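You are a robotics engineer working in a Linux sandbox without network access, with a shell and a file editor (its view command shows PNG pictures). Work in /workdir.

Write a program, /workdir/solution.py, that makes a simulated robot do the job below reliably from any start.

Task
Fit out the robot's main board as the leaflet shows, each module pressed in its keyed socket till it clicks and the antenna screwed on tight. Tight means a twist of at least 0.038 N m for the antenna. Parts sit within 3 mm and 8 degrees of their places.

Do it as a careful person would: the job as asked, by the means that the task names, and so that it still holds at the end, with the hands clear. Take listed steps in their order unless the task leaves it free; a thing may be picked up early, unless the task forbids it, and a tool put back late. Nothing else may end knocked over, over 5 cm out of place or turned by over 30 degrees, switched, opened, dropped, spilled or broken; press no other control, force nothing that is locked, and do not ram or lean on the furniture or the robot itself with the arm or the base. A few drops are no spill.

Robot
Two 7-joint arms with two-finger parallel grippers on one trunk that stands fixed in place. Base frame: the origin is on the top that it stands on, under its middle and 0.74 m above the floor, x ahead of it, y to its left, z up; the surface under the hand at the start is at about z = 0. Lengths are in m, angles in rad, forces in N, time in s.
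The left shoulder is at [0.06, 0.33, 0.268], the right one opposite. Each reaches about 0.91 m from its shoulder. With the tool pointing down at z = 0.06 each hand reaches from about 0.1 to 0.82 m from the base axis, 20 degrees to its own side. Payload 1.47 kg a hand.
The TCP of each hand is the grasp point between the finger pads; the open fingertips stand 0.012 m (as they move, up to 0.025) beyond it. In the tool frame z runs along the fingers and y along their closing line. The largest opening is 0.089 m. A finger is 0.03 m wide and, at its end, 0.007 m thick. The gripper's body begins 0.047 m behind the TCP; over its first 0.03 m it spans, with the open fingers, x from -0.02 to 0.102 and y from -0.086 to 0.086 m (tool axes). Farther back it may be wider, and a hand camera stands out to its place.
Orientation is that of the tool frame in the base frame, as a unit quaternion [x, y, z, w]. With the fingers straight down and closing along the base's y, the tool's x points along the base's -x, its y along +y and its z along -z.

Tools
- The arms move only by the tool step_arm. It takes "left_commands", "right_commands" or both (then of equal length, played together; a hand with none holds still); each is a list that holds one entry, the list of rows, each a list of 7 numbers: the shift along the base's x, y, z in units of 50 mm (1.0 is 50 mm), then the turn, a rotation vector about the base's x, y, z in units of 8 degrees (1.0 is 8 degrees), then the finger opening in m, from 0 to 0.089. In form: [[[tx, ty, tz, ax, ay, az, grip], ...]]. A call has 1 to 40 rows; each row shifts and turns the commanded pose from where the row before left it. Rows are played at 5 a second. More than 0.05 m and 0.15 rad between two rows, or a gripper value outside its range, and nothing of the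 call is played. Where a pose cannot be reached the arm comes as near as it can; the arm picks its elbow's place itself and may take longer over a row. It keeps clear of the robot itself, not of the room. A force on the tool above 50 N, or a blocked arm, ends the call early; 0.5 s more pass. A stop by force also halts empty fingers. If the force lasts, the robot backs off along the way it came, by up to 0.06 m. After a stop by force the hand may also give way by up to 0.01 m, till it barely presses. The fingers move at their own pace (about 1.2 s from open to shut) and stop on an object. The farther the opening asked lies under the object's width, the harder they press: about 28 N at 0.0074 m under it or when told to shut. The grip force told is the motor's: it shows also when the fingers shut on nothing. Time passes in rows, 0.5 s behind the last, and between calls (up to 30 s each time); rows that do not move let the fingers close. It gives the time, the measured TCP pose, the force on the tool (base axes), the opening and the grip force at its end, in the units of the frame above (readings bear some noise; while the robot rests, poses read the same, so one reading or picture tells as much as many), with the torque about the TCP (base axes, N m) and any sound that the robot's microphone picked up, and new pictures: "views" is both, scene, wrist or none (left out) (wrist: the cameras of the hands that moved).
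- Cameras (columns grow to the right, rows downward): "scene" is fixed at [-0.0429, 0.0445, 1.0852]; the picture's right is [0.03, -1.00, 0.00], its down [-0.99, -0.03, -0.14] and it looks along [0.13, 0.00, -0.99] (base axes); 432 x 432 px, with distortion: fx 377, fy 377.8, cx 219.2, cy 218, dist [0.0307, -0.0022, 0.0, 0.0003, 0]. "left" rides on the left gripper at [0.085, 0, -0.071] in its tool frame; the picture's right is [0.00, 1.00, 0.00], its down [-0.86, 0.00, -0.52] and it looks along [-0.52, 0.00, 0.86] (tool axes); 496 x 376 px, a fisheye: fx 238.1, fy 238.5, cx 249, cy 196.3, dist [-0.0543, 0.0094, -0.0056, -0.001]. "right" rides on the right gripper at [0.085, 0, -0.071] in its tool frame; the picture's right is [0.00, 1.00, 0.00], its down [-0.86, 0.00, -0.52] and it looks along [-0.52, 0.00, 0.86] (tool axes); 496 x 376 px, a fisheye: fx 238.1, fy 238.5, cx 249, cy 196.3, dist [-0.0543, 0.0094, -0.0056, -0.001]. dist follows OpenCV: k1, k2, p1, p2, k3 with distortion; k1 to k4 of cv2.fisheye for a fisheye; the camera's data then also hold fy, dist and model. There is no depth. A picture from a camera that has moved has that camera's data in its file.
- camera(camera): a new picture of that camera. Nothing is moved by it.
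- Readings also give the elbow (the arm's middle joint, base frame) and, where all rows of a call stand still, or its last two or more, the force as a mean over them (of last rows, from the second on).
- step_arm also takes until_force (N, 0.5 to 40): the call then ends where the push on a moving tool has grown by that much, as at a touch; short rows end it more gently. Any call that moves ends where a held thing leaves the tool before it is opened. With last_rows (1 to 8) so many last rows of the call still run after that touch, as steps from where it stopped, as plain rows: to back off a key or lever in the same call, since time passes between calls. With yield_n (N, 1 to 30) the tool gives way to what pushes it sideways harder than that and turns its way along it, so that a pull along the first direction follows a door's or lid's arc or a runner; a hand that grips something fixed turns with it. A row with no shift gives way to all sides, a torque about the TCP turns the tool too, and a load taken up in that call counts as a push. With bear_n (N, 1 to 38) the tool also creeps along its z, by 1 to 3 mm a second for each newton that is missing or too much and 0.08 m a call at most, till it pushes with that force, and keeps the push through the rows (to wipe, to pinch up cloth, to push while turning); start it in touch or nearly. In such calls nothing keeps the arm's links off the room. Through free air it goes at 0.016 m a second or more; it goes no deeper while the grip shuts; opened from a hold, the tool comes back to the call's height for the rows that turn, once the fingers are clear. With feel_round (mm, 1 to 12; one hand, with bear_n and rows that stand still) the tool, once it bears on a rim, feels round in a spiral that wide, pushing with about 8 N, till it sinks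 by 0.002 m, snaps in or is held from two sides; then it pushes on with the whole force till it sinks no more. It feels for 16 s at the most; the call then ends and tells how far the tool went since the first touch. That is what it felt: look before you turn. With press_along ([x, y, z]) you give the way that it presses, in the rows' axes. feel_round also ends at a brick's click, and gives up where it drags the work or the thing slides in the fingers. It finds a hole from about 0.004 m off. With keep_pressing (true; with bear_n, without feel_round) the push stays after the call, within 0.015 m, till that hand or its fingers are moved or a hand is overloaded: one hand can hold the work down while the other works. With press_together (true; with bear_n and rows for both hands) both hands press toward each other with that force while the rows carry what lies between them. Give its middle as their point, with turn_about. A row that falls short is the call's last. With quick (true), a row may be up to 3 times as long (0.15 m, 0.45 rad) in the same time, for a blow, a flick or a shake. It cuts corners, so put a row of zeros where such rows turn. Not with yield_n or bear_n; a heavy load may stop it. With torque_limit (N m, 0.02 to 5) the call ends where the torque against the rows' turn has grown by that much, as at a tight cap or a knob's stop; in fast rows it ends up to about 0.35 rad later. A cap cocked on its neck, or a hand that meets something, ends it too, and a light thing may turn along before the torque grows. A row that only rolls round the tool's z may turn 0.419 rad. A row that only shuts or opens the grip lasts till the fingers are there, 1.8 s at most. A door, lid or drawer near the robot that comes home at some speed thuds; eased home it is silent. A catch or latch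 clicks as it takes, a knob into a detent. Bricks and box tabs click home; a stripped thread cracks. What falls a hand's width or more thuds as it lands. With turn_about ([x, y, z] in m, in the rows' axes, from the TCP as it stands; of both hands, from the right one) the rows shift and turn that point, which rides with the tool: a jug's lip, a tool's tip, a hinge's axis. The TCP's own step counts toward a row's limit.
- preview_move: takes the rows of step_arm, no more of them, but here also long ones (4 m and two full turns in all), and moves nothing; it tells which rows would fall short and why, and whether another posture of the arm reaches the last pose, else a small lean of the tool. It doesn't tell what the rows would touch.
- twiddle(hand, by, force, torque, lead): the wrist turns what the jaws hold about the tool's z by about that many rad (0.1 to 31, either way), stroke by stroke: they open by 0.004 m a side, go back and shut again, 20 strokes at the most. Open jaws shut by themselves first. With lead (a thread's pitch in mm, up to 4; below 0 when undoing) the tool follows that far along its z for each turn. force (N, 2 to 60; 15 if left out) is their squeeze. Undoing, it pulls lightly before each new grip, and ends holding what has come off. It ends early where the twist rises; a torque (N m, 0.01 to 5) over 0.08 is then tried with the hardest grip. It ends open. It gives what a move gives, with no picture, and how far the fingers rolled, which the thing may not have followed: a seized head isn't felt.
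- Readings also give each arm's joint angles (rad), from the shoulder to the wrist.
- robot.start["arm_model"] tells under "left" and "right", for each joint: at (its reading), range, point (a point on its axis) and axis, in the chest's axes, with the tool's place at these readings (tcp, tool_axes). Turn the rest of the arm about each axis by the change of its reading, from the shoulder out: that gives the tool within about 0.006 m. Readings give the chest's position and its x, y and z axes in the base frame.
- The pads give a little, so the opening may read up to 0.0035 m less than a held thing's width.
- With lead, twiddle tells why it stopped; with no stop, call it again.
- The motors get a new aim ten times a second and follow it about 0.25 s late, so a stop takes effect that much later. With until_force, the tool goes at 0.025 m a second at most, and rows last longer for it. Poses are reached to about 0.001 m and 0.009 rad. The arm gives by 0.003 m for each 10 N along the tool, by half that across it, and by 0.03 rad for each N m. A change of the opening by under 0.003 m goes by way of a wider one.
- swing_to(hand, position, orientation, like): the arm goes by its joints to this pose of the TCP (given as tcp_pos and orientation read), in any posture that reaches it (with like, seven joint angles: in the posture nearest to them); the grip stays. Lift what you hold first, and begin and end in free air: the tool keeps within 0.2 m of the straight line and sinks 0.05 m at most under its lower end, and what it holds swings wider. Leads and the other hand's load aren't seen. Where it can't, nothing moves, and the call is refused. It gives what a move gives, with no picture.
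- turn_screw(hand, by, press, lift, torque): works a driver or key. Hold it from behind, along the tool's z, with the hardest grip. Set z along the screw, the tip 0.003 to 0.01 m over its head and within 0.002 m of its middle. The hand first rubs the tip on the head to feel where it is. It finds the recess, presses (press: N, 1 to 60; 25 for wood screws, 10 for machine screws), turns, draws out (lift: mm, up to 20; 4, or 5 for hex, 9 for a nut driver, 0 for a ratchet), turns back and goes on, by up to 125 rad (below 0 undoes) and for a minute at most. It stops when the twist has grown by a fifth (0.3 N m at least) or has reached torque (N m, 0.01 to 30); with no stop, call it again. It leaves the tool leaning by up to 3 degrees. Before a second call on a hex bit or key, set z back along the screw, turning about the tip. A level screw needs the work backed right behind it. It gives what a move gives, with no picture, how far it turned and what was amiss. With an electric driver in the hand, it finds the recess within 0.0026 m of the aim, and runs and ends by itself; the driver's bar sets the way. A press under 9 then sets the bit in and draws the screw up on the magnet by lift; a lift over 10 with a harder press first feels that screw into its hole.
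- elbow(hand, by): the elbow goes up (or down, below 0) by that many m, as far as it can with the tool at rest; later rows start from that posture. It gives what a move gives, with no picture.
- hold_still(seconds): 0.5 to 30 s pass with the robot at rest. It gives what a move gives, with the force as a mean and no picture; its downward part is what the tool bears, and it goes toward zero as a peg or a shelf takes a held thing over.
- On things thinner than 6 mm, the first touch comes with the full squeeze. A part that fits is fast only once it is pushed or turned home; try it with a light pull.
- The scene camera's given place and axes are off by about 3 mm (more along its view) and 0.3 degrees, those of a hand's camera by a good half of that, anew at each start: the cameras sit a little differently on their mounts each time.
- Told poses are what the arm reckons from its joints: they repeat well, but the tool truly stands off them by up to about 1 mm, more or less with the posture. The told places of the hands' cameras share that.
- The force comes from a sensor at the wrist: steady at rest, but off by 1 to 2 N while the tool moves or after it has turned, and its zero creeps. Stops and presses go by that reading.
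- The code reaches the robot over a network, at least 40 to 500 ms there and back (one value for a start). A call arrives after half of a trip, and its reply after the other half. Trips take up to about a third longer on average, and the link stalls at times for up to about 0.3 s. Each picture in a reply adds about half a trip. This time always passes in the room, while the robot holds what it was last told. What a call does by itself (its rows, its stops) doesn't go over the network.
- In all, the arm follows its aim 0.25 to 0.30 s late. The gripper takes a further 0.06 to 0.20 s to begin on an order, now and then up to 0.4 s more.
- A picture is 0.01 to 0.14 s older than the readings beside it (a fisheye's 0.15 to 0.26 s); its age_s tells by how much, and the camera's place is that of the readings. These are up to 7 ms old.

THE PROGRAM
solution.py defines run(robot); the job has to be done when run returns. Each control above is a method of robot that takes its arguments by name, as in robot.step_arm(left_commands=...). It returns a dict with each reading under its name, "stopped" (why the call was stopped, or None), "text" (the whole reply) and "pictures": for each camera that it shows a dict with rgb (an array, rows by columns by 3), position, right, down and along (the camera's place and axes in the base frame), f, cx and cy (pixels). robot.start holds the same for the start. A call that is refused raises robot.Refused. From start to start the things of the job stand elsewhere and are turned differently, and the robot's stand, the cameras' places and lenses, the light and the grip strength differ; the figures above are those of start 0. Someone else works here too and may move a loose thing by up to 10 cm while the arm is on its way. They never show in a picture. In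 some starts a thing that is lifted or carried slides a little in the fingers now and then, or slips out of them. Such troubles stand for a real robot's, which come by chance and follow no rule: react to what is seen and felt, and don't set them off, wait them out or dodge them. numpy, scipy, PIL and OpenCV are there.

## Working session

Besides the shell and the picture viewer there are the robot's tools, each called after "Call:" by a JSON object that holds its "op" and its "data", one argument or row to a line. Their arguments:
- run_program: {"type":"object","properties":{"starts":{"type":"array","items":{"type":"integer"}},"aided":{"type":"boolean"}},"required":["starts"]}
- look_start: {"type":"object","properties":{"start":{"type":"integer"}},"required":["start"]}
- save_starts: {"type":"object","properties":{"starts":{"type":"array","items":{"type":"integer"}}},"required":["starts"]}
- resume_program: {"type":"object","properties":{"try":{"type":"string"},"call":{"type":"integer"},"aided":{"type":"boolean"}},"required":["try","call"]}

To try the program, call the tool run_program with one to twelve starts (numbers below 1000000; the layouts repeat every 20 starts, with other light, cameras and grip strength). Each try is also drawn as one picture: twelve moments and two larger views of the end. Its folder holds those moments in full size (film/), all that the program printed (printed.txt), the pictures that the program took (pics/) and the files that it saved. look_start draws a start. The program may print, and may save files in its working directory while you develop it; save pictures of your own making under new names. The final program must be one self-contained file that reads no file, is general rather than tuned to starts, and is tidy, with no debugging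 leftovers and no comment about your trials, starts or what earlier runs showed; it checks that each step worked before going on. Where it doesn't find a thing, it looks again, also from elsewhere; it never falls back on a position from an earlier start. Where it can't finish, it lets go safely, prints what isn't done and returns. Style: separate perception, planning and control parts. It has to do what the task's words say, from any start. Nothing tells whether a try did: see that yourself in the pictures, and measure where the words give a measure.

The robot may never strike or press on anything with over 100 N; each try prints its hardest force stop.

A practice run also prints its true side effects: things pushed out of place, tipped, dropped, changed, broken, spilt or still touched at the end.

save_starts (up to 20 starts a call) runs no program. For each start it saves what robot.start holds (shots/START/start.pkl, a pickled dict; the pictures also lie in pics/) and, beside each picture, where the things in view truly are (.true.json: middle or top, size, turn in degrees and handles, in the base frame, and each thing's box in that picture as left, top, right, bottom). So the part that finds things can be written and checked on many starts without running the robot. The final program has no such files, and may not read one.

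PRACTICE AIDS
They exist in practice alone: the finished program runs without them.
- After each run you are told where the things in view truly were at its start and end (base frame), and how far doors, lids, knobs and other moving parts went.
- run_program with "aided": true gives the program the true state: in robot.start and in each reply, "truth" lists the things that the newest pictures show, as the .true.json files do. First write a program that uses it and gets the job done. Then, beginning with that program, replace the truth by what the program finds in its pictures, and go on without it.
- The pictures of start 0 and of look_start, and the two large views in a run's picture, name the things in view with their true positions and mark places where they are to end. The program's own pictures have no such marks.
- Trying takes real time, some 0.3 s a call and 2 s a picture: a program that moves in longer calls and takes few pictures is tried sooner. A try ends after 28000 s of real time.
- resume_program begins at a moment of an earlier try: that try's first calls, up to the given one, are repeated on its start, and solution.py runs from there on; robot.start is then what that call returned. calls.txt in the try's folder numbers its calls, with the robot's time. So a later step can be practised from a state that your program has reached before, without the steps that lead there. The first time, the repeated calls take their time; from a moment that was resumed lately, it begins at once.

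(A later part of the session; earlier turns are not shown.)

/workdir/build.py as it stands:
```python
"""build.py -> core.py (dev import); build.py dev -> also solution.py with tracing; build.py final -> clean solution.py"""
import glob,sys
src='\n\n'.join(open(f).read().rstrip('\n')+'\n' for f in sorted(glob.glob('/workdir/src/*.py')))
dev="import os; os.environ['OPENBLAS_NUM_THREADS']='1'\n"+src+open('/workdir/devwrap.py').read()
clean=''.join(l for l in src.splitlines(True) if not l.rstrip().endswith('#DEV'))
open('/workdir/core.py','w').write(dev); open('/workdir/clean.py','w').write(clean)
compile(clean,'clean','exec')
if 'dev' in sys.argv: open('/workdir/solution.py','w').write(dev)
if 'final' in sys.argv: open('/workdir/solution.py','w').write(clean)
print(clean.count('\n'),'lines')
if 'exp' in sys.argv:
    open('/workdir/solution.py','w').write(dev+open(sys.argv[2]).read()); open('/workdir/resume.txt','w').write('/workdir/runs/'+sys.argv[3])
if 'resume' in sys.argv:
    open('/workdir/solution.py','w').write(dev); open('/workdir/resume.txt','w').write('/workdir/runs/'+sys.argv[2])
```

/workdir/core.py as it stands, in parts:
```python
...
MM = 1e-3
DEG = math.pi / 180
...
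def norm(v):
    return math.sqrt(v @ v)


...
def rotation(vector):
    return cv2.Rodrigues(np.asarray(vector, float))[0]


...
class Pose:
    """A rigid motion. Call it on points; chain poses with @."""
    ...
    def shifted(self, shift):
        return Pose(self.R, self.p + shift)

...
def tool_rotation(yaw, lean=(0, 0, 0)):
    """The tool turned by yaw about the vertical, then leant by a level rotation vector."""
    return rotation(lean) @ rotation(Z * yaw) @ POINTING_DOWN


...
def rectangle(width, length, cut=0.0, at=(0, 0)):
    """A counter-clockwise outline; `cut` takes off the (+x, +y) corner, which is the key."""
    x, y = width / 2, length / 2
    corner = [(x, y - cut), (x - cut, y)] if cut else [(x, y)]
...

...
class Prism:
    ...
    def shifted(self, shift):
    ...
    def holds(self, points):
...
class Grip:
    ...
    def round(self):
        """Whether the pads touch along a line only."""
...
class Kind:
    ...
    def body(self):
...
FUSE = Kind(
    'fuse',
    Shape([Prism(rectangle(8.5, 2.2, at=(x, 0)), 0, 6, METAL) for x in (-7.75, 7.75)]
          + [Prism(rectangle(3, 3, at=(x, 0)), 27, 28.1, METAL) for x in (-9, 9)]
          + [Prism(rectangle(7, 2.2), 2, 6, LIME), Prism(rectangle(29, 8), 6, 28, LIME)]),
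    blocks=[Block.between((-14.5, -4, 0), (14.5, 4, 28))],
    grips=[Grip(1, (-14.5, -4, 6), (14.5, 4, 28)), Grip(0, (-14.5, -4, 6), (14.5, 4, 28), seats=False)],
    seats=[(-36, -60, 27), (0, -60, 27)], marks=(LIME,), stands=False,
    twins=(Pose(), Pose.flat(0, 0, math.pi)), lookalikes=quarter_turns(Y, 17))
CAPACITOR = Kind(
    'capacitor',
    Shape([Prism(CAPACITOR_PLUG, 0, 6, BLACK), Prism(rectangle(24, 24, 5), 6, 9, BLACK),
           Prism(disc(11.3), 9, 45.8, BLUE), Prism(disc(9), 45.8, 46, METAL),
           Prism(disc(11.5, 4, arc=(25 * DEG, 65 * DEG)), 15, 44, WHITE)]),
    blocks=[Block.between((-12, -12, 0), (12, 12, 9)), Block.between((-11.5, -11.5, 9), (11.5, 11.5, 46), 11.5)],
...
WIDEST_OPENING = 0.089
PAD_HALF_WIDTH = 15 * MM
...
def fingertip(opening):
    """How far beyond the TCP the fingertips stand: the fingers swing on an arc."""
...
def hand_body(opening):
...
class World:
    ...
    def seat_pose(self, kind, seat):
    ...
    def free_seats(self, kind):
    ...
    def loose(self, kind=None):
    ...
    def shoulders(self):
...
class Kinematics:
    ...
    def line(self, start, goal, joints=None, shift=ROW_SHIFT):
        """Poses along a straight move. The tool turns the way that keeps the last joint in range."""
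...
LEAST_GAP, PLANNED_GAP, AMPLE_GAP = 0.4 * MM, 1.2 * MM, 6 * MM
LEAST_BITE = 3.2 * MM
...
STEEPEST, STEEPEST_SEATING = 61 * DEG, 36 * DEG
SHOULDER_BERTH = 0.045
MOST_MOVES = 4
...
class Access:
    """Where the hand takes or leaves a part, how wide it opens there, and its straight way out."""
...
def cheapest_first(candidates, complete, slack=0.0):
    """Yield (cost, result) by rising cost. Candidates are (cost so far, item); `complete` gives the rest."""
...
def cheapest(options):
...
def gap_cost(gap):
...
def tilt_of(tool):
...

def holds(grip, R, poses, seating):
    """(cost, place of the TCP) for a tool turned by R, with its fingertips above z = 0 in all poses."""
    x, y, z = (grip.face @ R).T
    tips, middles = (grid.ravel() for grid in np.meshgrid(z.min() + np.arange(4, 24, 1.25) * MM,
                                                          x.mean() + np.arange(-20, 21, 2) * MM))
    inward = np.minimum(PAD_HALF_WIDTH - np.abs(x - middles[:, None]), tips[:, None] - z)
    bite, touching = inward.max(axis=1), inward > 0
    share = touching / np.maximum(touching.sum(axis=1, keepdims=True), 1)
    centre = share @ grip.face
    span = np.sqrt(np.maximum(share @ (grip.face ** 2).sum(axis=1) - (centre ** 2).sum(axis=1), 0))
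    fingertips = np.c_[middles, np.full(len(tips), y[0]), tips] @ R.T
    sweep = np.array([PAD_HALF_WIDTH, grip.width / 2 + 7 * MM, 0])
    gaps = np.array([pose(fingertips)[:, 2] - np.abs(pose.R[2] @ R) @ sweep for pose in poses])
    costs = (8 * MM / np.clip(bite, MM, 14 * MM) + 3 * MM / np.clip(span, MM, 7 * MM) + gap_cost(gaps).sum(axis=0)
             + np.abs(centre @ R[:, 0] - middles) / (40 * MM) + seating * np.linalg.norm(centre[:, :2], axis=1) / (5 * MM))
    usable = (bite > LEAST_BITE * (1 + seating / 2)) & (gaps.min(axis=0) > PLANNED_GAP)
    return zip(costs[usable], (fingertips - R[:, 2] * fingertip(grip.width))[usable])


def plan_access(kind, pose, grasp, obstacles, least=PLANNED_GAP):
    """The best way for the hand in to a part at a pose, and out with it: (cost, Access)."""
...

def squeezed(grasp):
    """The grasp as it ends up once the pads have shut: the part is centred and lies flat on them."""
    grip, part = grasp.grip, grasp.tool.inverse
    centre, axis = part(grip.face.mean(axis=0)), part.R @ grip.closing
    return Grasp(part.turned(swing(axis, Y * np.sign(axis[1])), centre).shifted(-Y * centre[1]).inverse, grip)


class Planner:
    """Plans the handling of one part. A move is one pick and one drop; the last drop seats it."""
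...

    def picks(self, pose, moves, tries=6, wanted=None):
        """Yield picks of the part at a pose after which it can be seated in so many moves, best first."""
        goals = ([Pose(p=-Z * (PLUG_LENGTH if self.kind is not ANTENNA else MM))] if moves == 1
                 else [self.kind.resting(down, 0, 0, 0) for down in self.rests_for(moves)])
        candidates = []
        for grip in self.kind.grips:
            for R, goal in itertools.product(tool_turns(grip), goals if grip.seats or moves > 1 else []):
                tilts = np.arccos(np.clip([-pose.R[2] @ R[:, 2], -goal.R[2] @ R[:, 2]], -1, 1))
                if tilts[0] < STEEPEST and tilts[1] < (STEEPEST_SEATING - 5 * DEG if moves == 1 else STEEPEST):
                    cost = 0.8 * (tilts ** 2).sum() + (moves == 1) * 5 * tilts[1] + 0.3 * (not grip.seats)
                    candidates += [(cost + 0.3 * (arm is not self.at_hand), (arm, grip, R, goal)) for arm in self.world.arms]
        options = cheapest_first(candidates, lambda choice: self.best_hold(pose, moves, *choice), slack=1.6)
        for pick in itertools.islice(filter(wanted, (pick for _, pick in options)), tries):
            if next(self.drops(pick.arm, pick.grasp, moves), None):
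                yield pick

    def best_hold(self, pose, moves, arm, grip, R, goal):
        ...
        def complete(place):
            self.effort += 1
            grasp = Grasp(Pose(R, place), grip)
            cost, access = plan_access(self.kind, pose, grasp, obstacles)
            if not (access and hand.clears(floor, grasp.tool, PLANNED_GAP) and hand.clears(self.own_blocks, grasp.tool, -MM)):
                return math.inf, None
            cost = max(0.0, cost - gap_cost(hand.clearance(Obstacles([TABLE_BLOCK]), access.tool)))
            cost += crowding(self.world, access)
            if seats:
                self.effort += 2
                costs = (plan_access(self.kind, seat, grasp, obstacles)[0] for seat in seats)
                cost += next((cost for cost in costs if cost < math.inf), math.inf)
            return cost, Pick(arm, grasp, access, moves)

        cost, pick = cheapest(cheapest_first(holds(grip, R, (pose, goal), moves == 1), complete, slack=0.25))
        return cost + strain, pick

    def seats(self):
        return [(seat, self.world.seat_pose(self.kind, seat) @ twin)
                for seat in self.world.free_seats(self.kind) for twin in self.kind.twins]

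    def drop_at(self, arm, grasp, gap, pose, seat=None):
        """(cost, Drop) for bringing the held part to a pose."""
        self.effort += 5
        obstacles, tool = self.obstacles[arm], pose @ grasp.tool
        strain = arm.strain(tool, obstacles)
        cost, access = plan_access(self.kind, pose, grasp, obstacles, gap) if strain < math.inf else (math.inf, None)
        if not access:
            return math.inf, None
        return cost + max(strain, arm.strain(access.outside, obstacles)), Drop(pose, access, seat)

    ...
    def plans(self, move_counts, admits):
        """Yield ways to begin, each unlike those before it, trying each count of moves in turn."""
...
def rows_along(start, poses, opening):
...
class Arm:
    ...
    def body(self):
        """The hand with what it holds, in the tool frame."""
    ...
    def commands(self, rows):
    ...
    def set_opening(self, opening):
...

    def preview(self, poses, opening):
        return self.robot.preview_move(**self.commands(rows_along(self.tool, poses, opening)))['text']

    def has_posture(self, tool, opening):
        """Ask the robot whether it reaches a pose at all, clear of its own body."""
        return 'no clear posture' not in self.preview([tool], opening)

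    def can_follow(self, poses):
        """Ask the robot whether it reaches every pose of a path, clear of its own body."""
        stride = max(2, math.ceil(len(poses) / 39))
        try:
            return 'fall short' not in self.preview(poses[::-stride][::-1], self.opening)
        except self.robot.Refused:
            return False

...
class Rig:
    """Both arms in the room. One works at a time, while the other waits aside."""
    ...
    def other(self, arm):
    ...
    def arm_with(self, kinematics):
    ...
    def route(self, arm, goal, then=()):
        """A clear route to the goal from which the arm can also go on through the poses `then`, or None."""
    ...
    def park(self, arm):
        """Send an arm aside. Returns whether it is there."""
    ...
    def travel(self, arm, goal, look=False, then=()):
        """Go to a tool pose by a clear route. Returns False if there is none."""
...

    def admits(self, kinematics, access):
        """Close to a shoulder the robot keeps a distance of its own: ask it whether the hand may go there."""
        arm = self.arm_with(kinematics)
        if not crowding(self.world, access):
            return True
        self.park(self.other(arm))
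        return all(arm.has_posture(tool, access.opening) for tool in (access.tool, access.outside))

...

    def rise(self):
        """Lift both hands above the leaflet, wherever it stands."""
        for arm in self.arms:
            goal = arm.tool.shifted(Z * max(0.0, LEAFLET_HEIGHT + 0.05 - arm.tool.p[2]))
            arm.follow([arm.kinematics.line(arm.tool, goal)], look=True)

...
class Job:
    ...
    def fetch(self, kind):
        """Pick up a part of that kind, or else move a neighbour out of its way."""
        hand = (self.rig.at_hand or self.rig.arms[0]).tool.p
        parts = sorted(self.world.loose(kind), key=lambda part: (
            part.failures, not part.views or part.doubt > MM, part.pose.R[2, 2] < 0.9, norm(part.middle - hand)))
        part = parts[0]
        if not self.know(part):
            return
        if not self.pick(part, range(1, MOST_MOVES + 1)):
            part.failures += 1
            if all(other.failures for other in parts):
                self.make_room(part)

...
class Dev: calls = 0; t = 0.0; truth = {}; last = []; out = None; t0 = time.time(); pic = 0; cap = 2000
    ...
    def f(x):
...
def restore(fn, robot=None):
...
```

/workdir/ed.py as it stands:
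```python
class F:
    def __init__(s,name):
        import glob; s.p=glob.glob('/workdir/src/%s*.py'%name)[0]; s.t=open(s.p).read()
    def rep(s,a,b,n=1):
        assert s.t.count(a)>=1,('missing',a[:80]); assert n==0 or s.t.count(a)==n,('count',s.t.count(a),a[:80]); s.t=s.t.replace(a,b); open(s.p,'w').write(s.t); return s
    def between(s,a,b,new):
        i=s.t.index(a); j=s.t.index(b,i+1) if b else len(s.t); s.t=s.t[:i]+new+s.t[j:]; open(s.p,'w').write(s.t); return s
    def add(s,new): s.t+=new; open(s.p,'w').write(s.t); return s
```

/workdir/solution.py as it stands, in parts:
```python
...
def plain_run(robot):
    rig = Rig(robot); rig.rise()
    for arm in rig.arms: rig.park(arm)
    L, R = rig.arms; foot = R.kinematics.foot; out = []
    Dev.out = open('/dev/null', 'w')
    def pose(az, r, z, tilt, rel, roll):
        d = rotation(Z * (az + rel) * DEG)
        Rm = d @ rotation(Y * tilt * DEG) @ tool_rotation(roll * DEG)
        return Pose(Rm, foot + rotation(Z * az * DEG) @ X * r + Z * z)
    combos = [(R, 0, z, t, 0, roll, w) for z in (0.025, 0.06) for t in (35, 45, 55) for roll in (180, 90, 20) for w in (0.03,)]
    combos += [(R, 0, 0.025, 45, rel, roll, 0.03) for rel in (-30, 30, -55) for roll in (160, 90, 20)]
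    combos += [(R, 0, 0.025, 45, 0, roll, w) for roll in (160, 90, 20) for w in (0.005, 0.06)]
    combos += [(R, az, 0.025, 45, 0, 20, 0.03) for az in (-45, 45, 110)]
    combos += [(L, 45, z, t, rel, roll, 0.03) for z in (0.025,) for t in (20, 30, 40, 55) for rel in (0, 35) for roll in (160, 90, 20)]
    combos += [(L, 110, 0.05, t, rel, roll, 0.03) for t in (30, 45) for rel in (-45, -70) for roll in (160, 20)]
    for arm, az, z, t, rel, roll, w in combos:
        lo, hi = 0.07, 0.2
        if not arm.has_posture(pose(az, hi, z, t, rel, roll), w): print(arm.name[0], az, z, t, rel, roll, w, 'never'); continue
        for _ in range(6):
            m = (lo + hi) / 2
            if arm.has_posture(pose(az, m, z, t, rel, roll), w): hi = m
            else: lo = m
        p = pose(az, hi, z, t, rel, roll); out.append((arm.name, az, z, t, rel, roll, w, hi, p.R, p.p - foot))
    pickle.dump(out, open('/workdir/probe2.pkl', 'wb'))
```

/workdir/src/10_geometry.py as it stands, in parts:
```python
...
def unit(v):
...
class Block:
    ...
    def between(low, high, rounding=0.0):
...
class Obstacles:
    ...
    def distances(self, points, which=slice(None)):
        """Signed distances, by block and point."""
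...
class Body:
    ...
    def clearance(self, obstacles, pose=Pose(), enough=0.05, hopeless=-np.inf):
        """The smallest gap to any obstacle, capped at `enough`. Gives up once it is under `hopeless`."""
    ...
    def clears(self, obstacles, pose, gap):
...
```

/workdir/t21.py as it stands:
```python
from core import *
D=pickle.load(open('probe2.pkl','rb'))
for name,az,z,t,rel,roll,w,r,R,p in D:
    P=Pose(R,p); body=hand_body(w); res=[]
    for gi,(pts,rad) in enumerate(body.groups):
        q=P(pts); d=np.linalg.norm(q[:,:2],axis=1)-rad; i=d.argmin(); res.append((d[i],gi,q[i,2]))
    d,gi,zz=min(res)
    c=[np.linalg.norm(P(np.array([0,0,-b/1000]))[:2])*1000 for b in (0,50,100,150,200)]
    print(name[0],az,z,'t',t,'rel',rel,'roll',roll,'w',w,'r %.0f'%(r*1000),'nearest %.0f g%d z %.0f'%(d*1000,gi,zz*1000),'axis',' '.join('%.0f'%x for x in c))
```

```bash
cd /workdir; sed -i 's/body=hand_body(w)/body=hand_body(0.089)/' t21.py; python3 t21.py | awk '{print $1,$2,$3,$5,$7,$9,"r",$13,"near",$15,$16,$18}' | column -c 200; awk '$1>=286 && $1<=300' runs/033_start13/trace.txt | cut -c1-130 | grep '   \. ' | head -12; awk '$1>=368 && $1<=384' runs/033_start13/trace.txt | cut -c1-130 | grep '   \. step' | head -12
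```

```text
 286  553.0    . step_arm r 7  [ 249.7 -397.9  101.3] w 0.0129 PIC 
 288  558.0    . step_arm r 13  [ 339.9 -539.1   89.9] w 0.0129 PIC 
 289  562.8    . step_arm r 23 {'until_force': 2.5} [ 339.4 -538.4   31.4] w 0.0129  [stopped in row 19 (right hand): force]
 290  564.2    . step_arm r 2  [ 339.4 -538.4   31.3] w 0.0273  
 291  566.3    . step_arm r 7  [ 339.1 -538.6   90.4] w 0.0273 PIC 
 293  568.5    . step_arm r 6  [ 338.6 -495.5   69.9] w 0.0273 PIC 
 295  572.0    . step_arm r 12  [ 337.5 -462.3   65.5] w 0.0273 PIC 
 297  572.0    . preview_move r 1  [0] w None  [right hand would fall short: row 1 (row 1: the arm would meet the robot's body; sh
 299  572.0    . preview_move r 1  [0] w None  [right hand would fall short: row 1 (row 1: the arm would meet the robot's body; sh
 370  602.1    . step_arm r 25  [ 197.8 -467.    56.5] w 0.0273 PIC 
 383  609.1    . step_arm r 12  [ 257.9 -289.    84. ] w 0.0273 PIC bash: column: command not found
```

```bash
cd /workdir; python3 t21.py | awk '{printf "%s %s t%s rel%s roll%s r%s:%s %s %s | ", $1,$2,$5,$7,$9,$13,$15,$16,$18; if (NR%4==0) print ""}'
```

```text
r 0 t35 rel0 roll180 r82:77 g0 24 | r 0 t35 rel0 roll90 r135:86 g0 45 | r 0 t35 rel0 roll20 r111:70 g15 134 | r 0 t45 rel0 roll180 r82:77 g0 27 | 
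r 0 t45 rel0 roll90 r129:84 g0 53 | r 0 t45 rel0 roll20 r103:80 g15 140 | r 0 t55 rel0 roll180 r84:79 g0 30 | r 0 t55 rel0 roll90 r125:85 g0 60 | 
r 0 t55 rel0 roll20 r100:82 g0 42 | r 0 t35 rel0 roll180 r88:82 g0 59 | r 0 t35 rel0 roll90 r133:84 g0 80 | r 0 t35 rel0 roll20 r105:64 g15 169 | 
r 0 t45 rel0 roll180 r88:82 g0 62 | r 0 t45 rel0 roll90 r129:84 g0 88 | r 0 t45 rel0 roll20 r103:80 g15 175 | r 0 t55 rel0 roll180 r86:81 g0 65 | 
r 0 t55 rel0 roll90 r113:73 g0 95 | r 0 t55 rel0 roll20 r100:82 g0 77 | r 0 t45 rel-30 roll160 r129:83 g0 39 | r 0 t45 rel-30 roll90 r131:85 g0 53 | 
r 0 t45 rel-30 roll20 r103:67 g15 137 | r 0 t45 rel30 roll160 r84:65 g6 16 | r 0 t45 rel30 roll90 r129:83 g0 53 | r 0 t45 rel30 roll20 r129:83 g0 39 | 
r 0 t45 rel-55 roll160 r139:86 g0 39 | r 0 t45 rel-55 roll90 r117:84 g0 53 | r 0 t45 rel-55 roll20 r117:68 g15 135 | r 0 t45 rel0 roll160 r103:82 g0 37 | 
r 0 t45 rel0 roll160 r103:82 g0 37 | r 0 t45 rel0 roll90 r129:84 g0 53 | r 0 t45 rel0 roll90 r129:84 g0 53 | r 0 t45 rel0 roll20 r103:80 g15 140 | 
r 0 t45 rel0 roll20 r103:80 g15 140 | r -45 t45 rel0 roll20 r103:80 g15 140 | r 45 t45 rel0 roll20 r88:67 g15 140 | l 45 t20 rel0 roll160 r103:75 g14 126 | 
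l 45 t20 rel0 roll90 r133:69 g5 106 | l 45 t20 rel0 roll20 r135:65 g15 138 | l 45 t20 rel35 roll160 r92:61 g14 122 | l 45 t20 rel35 roll90 r129:77 g4 89 | 
l 45 t20 rel35 roll20 r121:70 g0 24 | l 45 t30 rel0 roll160 r103:80 g0 29 | l 45 t30 rel0 roll90 r131:80 g0 40 | l 45 t30 rel0 roll20 r115:65 g15 131 | 
l 45 t30 rel35 roll160 r76:57 g6 14 | l 45 t30 rel35 roll90 r127:79 g0 40 | l 45 t30 rel35 roll20 r123:72 g0 30 | l 45 t40 rel0 roll160 r105:83 g0 35 | 
l 45 t40 rel0 roll90 r125:78 g0 49 | l 45 t40 rel0 roll20 r96:65 g15 137 | l 45 t40 rel35 roll160 r72:52 g6 15 | l 45 t40 rel35 roll90 r125:79 g0 49 | 
l 45 t40 rel35 roll20 r123:74 g0 36 | l 45 t55 rel0 roll160 r100:82 g0 42 | l 45 t55 rel0 roll90 r117:77 g0 60 | l 45 t55 rel0 roll20 r84:68 g0 42 | 
l 45 t55 rel35 roll160 r72:50 g6 17 | l 45 t55 rel35 roll90 r119:79 g0 60 | l 45 t55 rel35 roll20 r119:73 g0 44 | l 110 t30 rel-45 roll160 r125:71 g0 55 | 
l 110 t30 rel-45 roll20 r131:62 g15 170 | l 110 t30 rel-70 roll160 r133:61 g5 115 | l 110 t30 rel-70 roll20 r127:68 g15 170 | l 110 t45 rel-45 roll160 r121:69 g0 64 | 
l 110 t45 rel-70 roll20 r119:67 g15 177 | 
```

```bash
cd /workdir; cat > e4.py <<'E'

def plain_run(robot):
    rig = Rig(robot); rig.rise()
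    for arm in rig.arms: rig.park(arm)
    L, R = rig.arms; foot = R.kinematics.foot; out = []
    Dev.out = open('/dev/null', 'w')
    for arm in rig.arms: arm.set_opening(0.03)
    job, _, _ = restore('/workdir/runs/033_start13/ck_0383.pkl'); W = job.world; part = W.loose(CAPACITOR)[0]
    n = [0]
    def adm(k, a):
        arm = rig.arms[W.arms.index(k)]; n[0] += 1
        if n[0] > 26: raise StopAsyncIteration
        r = [arm.has_posture(t, a.opening) for t in (a.tool, a.outside, a.tool.shifted(-0.04 * a.tool.R[:, 2]))]
        t = a.tool; f = (t.p - foot)
        print(arm.name[0], 'r %.0f z %.0f tilt %.0f az %.0f camz %.2f' % (norm(f[:2]) / MM, f[2] / MM, tilt_of(t) / DEG, math.atan2(-t.R[1, 2], -t.R[0, 2]) / DEG, t.R[2, 0]), np.round(a.way_out / MM), [int(x) for x in r])
        return False
    try: list(Planner(W, part).plans((3,), adm))
    except StopAsyncIteration: pass
    def pose(az, r, z, tilt, rel, roll):
        d = rotation(Z * (az + rel) * DEG)
        Rm = d @ rotation(Y * tilt * DEG) @ tool_rotation(roll * DEG)
        return Pose(Rm, foot + rotation(Z * az * DEG) @ X * r + Z * z)
    combos = [(R, 0, 0.025, 45, 0, roll, 0.03) for roll in (180, 160, 200, 90, 270, 20, 340, 45, 315)]
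    combos += [(R, 0, z, t, 0, 180, 0.03) for z in (0.025, 0.06, 0.1) for t in (20, 28)]
    combos += [(L, 110, 0.05, t, rel, roll, 0.03) for t in (35,) for rel in (-45, -70) for roll in (180, 200, 270, 340, 0)]
    for arm, az, z, t, rel, roll, w in combos:
        lo, hi = 0.06, 0.2
        if not arm.has_posture(pose(az, hi, z, t, rel, roll), w): print(arm.name[0], az, z, t, rel, roll, w, 'never'); continue
        for _ in range(6):
            m = (lo + hi) / 2
            if arm.has_posture(pose(az, m, z, t, rel, roll), w): hi = m
            else: lo = m
        p = pose(az, hi, z, t, rel, roll); out.append((arm.name, az, z, t, rel, roll, w, hi, p.R, p.p - foot))
    pickle.dump(out, open('/workdir/probe3.pkl', 'wb'))
E
python3 build.py exp e4.py x
```

```text
2669 lines
```

Call:
{"op": "run_program", "data": {
  "starts": [13],
  "aided": true
}}

```text
start 13: the program ran to its end; ended at 63 s after 255 calls; force stops 0; side effects: none; picture: runs/035_start13/film.png
truly, at the start (base frame, m): gyro module middle [0.404, 0.054, 0.008], turned -106.0 degrees; processor board middle [0.476, -0.358, 0.013], turned 2.0 degrees; fuse middle [0.074, 0.11, 0.014], turned -1.0 degrees; fuse middle [0.408, 0.221, 0.014], turned 26.0 degrees; relay middle [0.097, -0.422, 0.014], turned 65.0 degrees; capacitor middle [0.28, -0.459, 0.023], turned -31.0 degrees; capacitor middle [0.153, -0.361, 0.012], turned 81.0 degrees; driver card middle [0.148, 0.136, 0.021], turned -43.0 degrees; driver card middle [0.42, 0.001, 0.021], turned 3.0 degrees; driver card middle [0.403, -0.076, 0.021], turned 44.0 degrees; driver card middle [0.313, 0.025, 0.008], turned 90.0 degrees; radio module middle [0.408, -0.305, 0.013], turned 163.0 degrees; antenna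 middle [0.252, -0.399, 0.038], turned -90.0 degrees; leaflet middle [0.574, -0.069, 0.133], turned -100.0 degrees
truly, at the end (base frame, m): gyro module middle [0.404, 0.054, 0.008], turned -106.0 degrees; processor board middle [0.476, -0.358, 0.013], turned 2.0 degrees; fuse middle [0.074, 0.11, 0.014], turned -1.0 degrees; fuse middle [0.408, 0.221, 0.014], turned 26.0 degrees; relay middle [0.097, -0.422, 0.014], turned 65.0 degrees; capacitor middle [0.28, -0.459, 0.023], turned -31.0 degrees; capacitor middle [0.153, -0.361, 0.012], turned 81.0 degrees; driver card middle [0.148, 0.136, 0.021], turned -43.0 degrees; driver card middle [0.42, 0.001, 0.021], turned 3.0 degrees; driver card middle [0.403, -0.076, 0.021], turned 44.0 degrees; driver card middle [0.313, 0.025, 0.008], turned 90.0 degrees; radio module middle [0.408, -0.305, 0.013], turned 163.0 degrees; antenna middle [0.252, -0.399, 0.038], turned -90.0 degrees
r r 106 z 34 tilt 37 az -8 camz -0.60 [-0. -0. 34.] [1, 0, 1]
r r 109 z 34 tilt 42 az -8 camz -0.67 [-0. -0. 33.] [1, 0, 1]
r r 108 z 36 tilt 37 az -8 camz -0.60 [-0. -0. 32.] [1, 0, 1]
r r 109 z 34 tilt 42 az -8 camz -0.67 [-0. -0. 33.] [1, 0, 1]
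r r 107 z 36 tilt 35 az -30 camz -0.51 [-1. -8. 29.] [0, 0, 1]
r r 107 z 36 tilt 35 az -30 camz -0.51 [-1. -8. 29.] [0, 0, 1]
r r 105 z 36 tilt 35 az 14 camz -0.51 [ 1.  8. 29.] [1, 0, 1]
r r 110 z 36 tilt 44 az -23 camz -0.64 [-1. -8. 29.] [0, 0, 1]
r r 107 z 36 tilt 39 az -26 camz -0.58 [-1. -8. 29.] [0, 0, 1]
l r 105 z 36 tilt 35 az 14 camz -0.51 [ 1.  8. 29.] [1, 0, 1]
r r 108 z 36 tilt 44 az 8 camz -0.64 [ 1.  8. 29.] [1, 0, 1]
r r 105 z 36 tilt 39 az 11 camz -0.58 [ 1.  8. 29.] [1, 0, 1]
r r 110 z 36 tilt 44 az -23 camz -0.64 [-1. -8. 29.] [0, 0, 1]
r r 107 z 36 tilt 39 az -26 camz -0.58 [-1. -8. 29.] [0, 0, 1]
r r 110 z 36 tilt 44 az -23 camz 0.64 [-1. -8. 29.] [0, 0, 1]
r r 110 z 36 tilt 44 az -23 camz 0.64 [-1. -8. 29.] [0, 0, 1]
l r 105 z 36 tilt 39 az 11 camz -0.58 [ 1.  8. 29.] [1, 0, 1]
r r 110 z 35 tilt 48 az -20 camz 0.70 [-1. -8. 29.] [0, 0, 1]
r r 107 z 36 tilt 39 az -26 camz 0.58 [-1. -8. 29.] [0, 0, 1]
r r 109 z 35 tilt 48 az 5 camz 0.70 [ 1.  8. 29.] [1, 0, 1]
r r 110 z 35 tilt 48 az -20 camz 0.70 [-1. -8. 29.] [0, 0, 1]
r r 107 z 36 tilt 39 az -26 camz 0.58 [-1. -8. 29.] [0, 0, 1]
r r 107 z 36 tilt 35 az -30 camz 0.51 [-1. -8. 29.] [0, 0, 1]
r r 108 z 36 tilt 44 az 8 camz 0.64 [ 1.  8. 29.] [1, 0, 1]
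r r 107 z 36 tilt 35 az -30 camz 0.51 [-1. -8. 29.] [0, 0, 1]
r r 109 z 34 tilt 53 az -18 camz 0.76 [-1. -8. 30.] [0, 0, 1]
l 110 0.05 35 -45 180 0.03 never
l 110 0.05 35 -45 200 0.03 never
sim 22 real 265 cpu 11 calls 255
```

```bash
cd /workdir; sed -i 's/probe2.pkl/probe3.pkl/' t21.py; python3 t21.py | awk '{printf "%s %s z%s t%s rel%s roll%s r%s:%s %s %s | ", $1,$2,$3,$5,$7,$9,$13,$15,$16,$18; if (NR%3==0) print ""}'
```

```text
r 0 z0.025 t45 rel0 roll180 r97:90 g0 27 | r 0 z0.025 t45 rel0 roll160 r106:85 g0 37 | r 0 z0.025 t45 rel0 roll200 r106:85 g6 37 | 
r 0 z0.025 t45 rel0 roll90 r117:72 g0 53 | r 0 z0.025 t45 rel0 roll270 r117:72 g6 53 | r 0 z0.025 t45 rel0 roll20 r106:84 g15 140 | 
r 0 z0.025 t45 rel0 roll340 r106:84 g15 140 | r 0 z0.025 t45 rel0 roll45 r115:77 g0 50 | r 0 z0.025 t45 rel0 roll315 r115:77 g6 50 | 
r 0 z0.025 t20 rel0 roll180 r97:71 g14 125 | r 0 z0.025 t28 rel0 roll180 r95:83 g14 127 | r 0 z0.06 t20 rel0 roll180 r106:80 g14 160 | 
r 0 z0.06 t28 rel0 roll180 r108:96 g14 162 | r 0 z0.1 t20 rel0 roll180 r106:80 g14 200 | r 0 z0.1 t28 rel0 roll180 r108:96 g14 202 | 
l 110 z0.05 t35 rel-45 roll270 r110:69 g6 70 | l 110 z0.05 t35 rel-45 roll340 r110:57 g6 58 | l 110 z0.05 t35 rel-45 roll0 r108:62 g6 49 | 
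l 110 z0.05 t35 rel-70 roll180 r110:55 g2 55 | l 110 z0.05 t35 rel-70 roll200 r108:58 g0 38 | l 110 z0.05 t35 rel-70 roll270 r104:80 g14 130 | 
l 110 z0.05 t35 rel-70 roll340 r117:50 g10 103 | l 110 z0.05 t35 rel-70 roll0 r110:55 g8 55 | 
```

```bash
cd /workdir
python3 - <<'E'
from ed import F
F('20').rep("seats=[(-36, -60, 27), (0, -60, 27)]","seats=[(0, -60, 27), (-36, -60, 27)]")
f=F('55')
f.rep("SHOULDER_BERTH = 0.045","SHOULDER_BERTH, FINGER_BERTH = 0.045, 0.032")
f.between('def holds(grip','def squeezed','''def holds(grip, R, poses, seating, shoulders):
    """(cost, place of the TCP) for a tool turned by R, with its fingertips above z = 0 in all poses."""
    x, y, z = (grip.face @ R).T
    tips, middles = (grid.ravel() for grid in np.meshgrid(z.min() + np.arange(4, 24, 1.25) * MM,
                                                          x.mean() + np.arange(-20, 21, 2) * MM))
    inward = np.minimum(PAD_HALF_WIDTH - np.abs(x - middles[:, None]), tips[:, None] - z)
    bite, touching = inward.max(axis=1), inward > 0
    share = touching / np.maximum(touching.sum(axis=1, keepdims=True), 1)
    centre = share @ grip.face
    span = np.sqrt(np.maximum(share @ (grip.face ** 2).sum(axis=1) - (centre ** 2).sum(axis=1), 0))
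    fingertips = np.c_[middles, np.full(len(tips), y[0]), tips] @ R.T
    corners = rectangle(2 * PAD_HALF_WIDTH, grip.width + 14 * MM) @ R[:, :2].T
    gaps = np.array([pose(fingertips)[:, 2] + (corners @ pose.R[2]).min() for pose in poses])
    berth = np.min([shoulders.distances(poses[0](fingertips + corner)) for corner in corners], axis=(0, 1))
    costs = (8 * MM / np.clip(bite, MM, 14 * MM) + 3 * MM / np.clip(span, MM, 7 * MM) + gap_cost(gaps).sum(axis=0)
             + np.abs(centre @ R[:, 0] - middles) / (40 * MM) + np.maximum(0, FINGER_BERTH - berth) / (3 * MM)
             + seating * np.linalg.norm(centre[:, :2], axis=1) / (5 * MM))
    usable = (bite > LEAST_BITE * (1 + seating / 2)) & (gaps.min(axis=0) > PLANNED_GAP)
    return zip(costs[usable], (fingertips - R[:, 2] * fingertip(grip.width))[usable])


def crowding(world, tool, opening):
    """A cost for a hand that comes so near to a shoulder that the robot may refuse to go there."""
    return (SHOULDER_BERTH - hand_body(opening).clearance(world.shoulders, tool, SHOULDER_BERTH)) / 0.02


''')
f.rep('''    def picks(self, pose, moves''','''    def access(self, arm, pose, grasp, least=PLANNED_GAP):
        """The best way for the hand in to the part at a pose, and out with it: (cost, Access)."""
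        kind, obstacles, tool, width = self.kind, self.obstacles[arm], pose @ grasp.tool, grasp.grip.width
        gap = hand_body(width).clearance(obstacles, tool, AMPLE_GAP, least)
        if gap < least:
            return math.inf, None
        tips = tool([(x, 0, fingertip(width)) for x in (-PAD_HALF_WIDTH, PAD_HALF_WIDTH)])
        rubbing = min(kind.body.clearance(obstacles, pose), MM) - 1.5 * MM

        def complete(choice):
            opening, way = choice
            length = max(0.02, (pose(kind.hull) @ way).max() - (tips @ way).min() + 0.008)
            open_gap = gap
            for shift in np.linspace(0, length, 4)[:, None] * way:
                open_gap = hand_body(opening).clearance(obstacles, tool.shifted(shift), open_gap, least)
                if open_gap < least or not kind.body.clears(obstacles, pose.shifted(shift / 2), rubbing):
                    return math.inf, None
            access = Access(tool, opening, length * way)
            return gap_cost(open_gap) + crowding(self.world, access.outside, opening), access

        ways = [(0.0, unit(Z - tool.R[:, 1] * tool.R[2, 1]))] + [(0.2, -tool.R[:, 2])] * (tilt_of(tool) > 12 * DEG)
        return cheapest(cheapest_first([(cost + 2.5 * MM / play - 0.35, (width + 2 * play, way))
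                                        for play in FINGER_PLAYS for cost, way in ways], complete))

    def picks(self, pose, moves''')
f.rep("cost, access = plan_access(self.kind, pose, grasp, obstacles)\n","cost, access = self.access(arm, pose, grasp)\n")
f.rep("            cost += crowding(self.world, access)\n","")
f.rep("plan_access(self.kind, seat, grasp, obstacles)[0]","self.access(arm, seat, grasp)[0]")
f.rep("plan_access(self.kind, pose, grasp, obstacles, gap)","self.access(arm, pose, grasp, gap)")
f.rep('''        cost, pick = cheapest(cheapest_first(holds(grip, R, (pose, goal), moves == 1), complete, slack=0.25))
''','''        places = holds(grip, R, (pose, goal), moves == 1, self.world.shoulders)
        cost, pick = cheapest(cheapest_first(places, complete, slack=0.25 + crowding(self.world, pose @ middle, grip.width)))
''')
f.rep('''        return [(seat, self.world.seat_pose(self.kind, seat) @ twin)
                for seat in self.world.free_seats(self.kind) for twin in self.kind.twins]''','''        """The fuse between two neighbours goes in first, while the hand can still lean over the socket beside it."""
        free = self.world.free_seats(self.kind)[:1 if self.kind is FUSE else None]
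        return [(seat, self.world.seat_pose(self.kind, seat) @ twin) for seat in free for twin in self.kind.twins]''')
f=F('75')
f.between('    def admits(','    def rise(','''    def prepare(self, arm, opening):
        """Order the empty fingers to an opening, higher up if there is no room for it here."""
        if not hand_body(opening).clears(self.obstacles(arm), arm.tool, 4 * MM):
            self.travel(arm, arm.tool.shifted(0.06 * Z))
        arm.opening = opening

    def admits(self, kinematics, access):
        """Close to a shoulder the robot keeps a distance of its own, which depends on how far the fingers
        stand open: ask it whether the hand may go there."""
        arm = self.arm_with(kinematics)
        if not crowding(self.world, access.tool, WIDEST_OPENING):
            return True
        self.park(self.other(arm))
        if abs(arm.width - access.opening) > 2 * MM:
            self.prepare(arm, access.opening)
            arm.set_opening(access.opening)
        return all(map(arm.has_posture, (access.tool, access.outside)))

    def approach(self, arm, access):
        """Go to just outside of an access, and take a picture there. Returns False if there is no route."""
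        if not arm.held:
            self.prepare(arm, access.opening)
        return self.travel(arm, access.outside, look=True, then=arm.kinematics.line(access.outside, access.tool))

''')
f=F('70')
f.rep('''    def preview(self, poses, opening):
        return self.robot.preview_move(**self.commands(rows_along(self.tool, poses, opening)))['text']

    def has_posture(self, tool, opening):''','''    def preview(self, poses):
        return self.robot.preview_move(**self.commands(rows_along(self.tool, poses, self.opening)))['text']

    def has_posture(self, tool):''').rep("self.preview([tool], opening)","self.preview([tool])").rep("self.preview(poses[::-stride][::-1], self.opening)","self.preview(poses[::-stride][::-1])")
f=F('90')
f.rep("if not self.pick(part, range(1, MOST_MOVES + 1)):","if not self.pick(part, (1, 2, 3, 4) if part.relocated else (1, 2, 3, 4, 0)):")
E
grep -n "MOST_MOVES\|def rectangle" -A0 src/*.py; grep -n "def rectangle" -A12 src/*.py; grep -n "class Obstacles" -A22 src/10_geometry.py
```

```text
src/20_models.py:9:def rectangle(width, length, cut=0.0, at=(0, 0)):
--
src/55_grasp_planning.py:10:MOST_MOVES = 4
src/20_models.py:9:def rectangle(width, length, cut=0.0, at=(0, 0)):
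src/20_models.py-10-    """A counter-clockwise outline; `cut` takes off the (+x, +y) corner, which is the key."""
src/20_models.py-11-    x, y = width / 2, length / 2
src/20_models.py-12-    corner = [(x, y - cut), (x - cut, y)] if cut else [(x, y)]
src/20_models.py-13-    return np.array([(-x, -y), (x, -y), *corner, (-x, y)]) + at
src/20_models.py-14-
src/20_models.py-15-
src/20_models.py-16-def disc(radius, sides=24, at=(0, 0), arc=None):
src/20_models.py-17-    angles = np.linspace(*arc, sides) if arc else np.arange(sides) * 2 * math.pi / sides
src/20_models.py-18-    return radius * np.c_[np.cos(angles), np.sin(angles)] + at
src/20_models.py-19-
src/20_models.py-20-
src/20_models.py-21-def grown(outline, by):
125:class Obstacles:
126-    """Many blocks, stacked so that distances to all of them come at once."""
127-
128-    def __init__(self, blocks):
129-        self.blocks = list(blocks)
130-        self.R = np.array([block.pose.R for block in self.blocks])
131-        self.p = np.array([block.pose.p for block in self.blocks])[:, None]
132-        self.half = np.array([block.half for block in self.blocks])[:, None]
133-        self.rounding = np.array([block.rounding for block in self.blocks])[:, None]
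134-
135-    def distances(self, points, which=slice(None)):
136-        """Signed distances, by block and point."""
137-        over = np.abs((np.reshape(points, (-1, 3)) - self.p[which]) @ self.R[which]) - self.half[which]
138-        rounding = self.rounding[which]
139-        x, y, z = over[..., 0] + rounding, over[..., 1] + rounding, over[..., 2]
140-        side = np.hypot(np.maximum(x, 0), np.maximum(y, 0)) + np.minimum(np.maximum(x, y), 0) - rounding
141-        return np.hypot(np.maximum(side, 0), np.maximum(z, 0)) + np.minimum(np.maximum(side, z), 0)
142-
143-
144-class Body:
145-    """A moving body in collision checks: groups of small spheres, each (centres, radius)."""
146-
147-    def __init__(self, groups):
```

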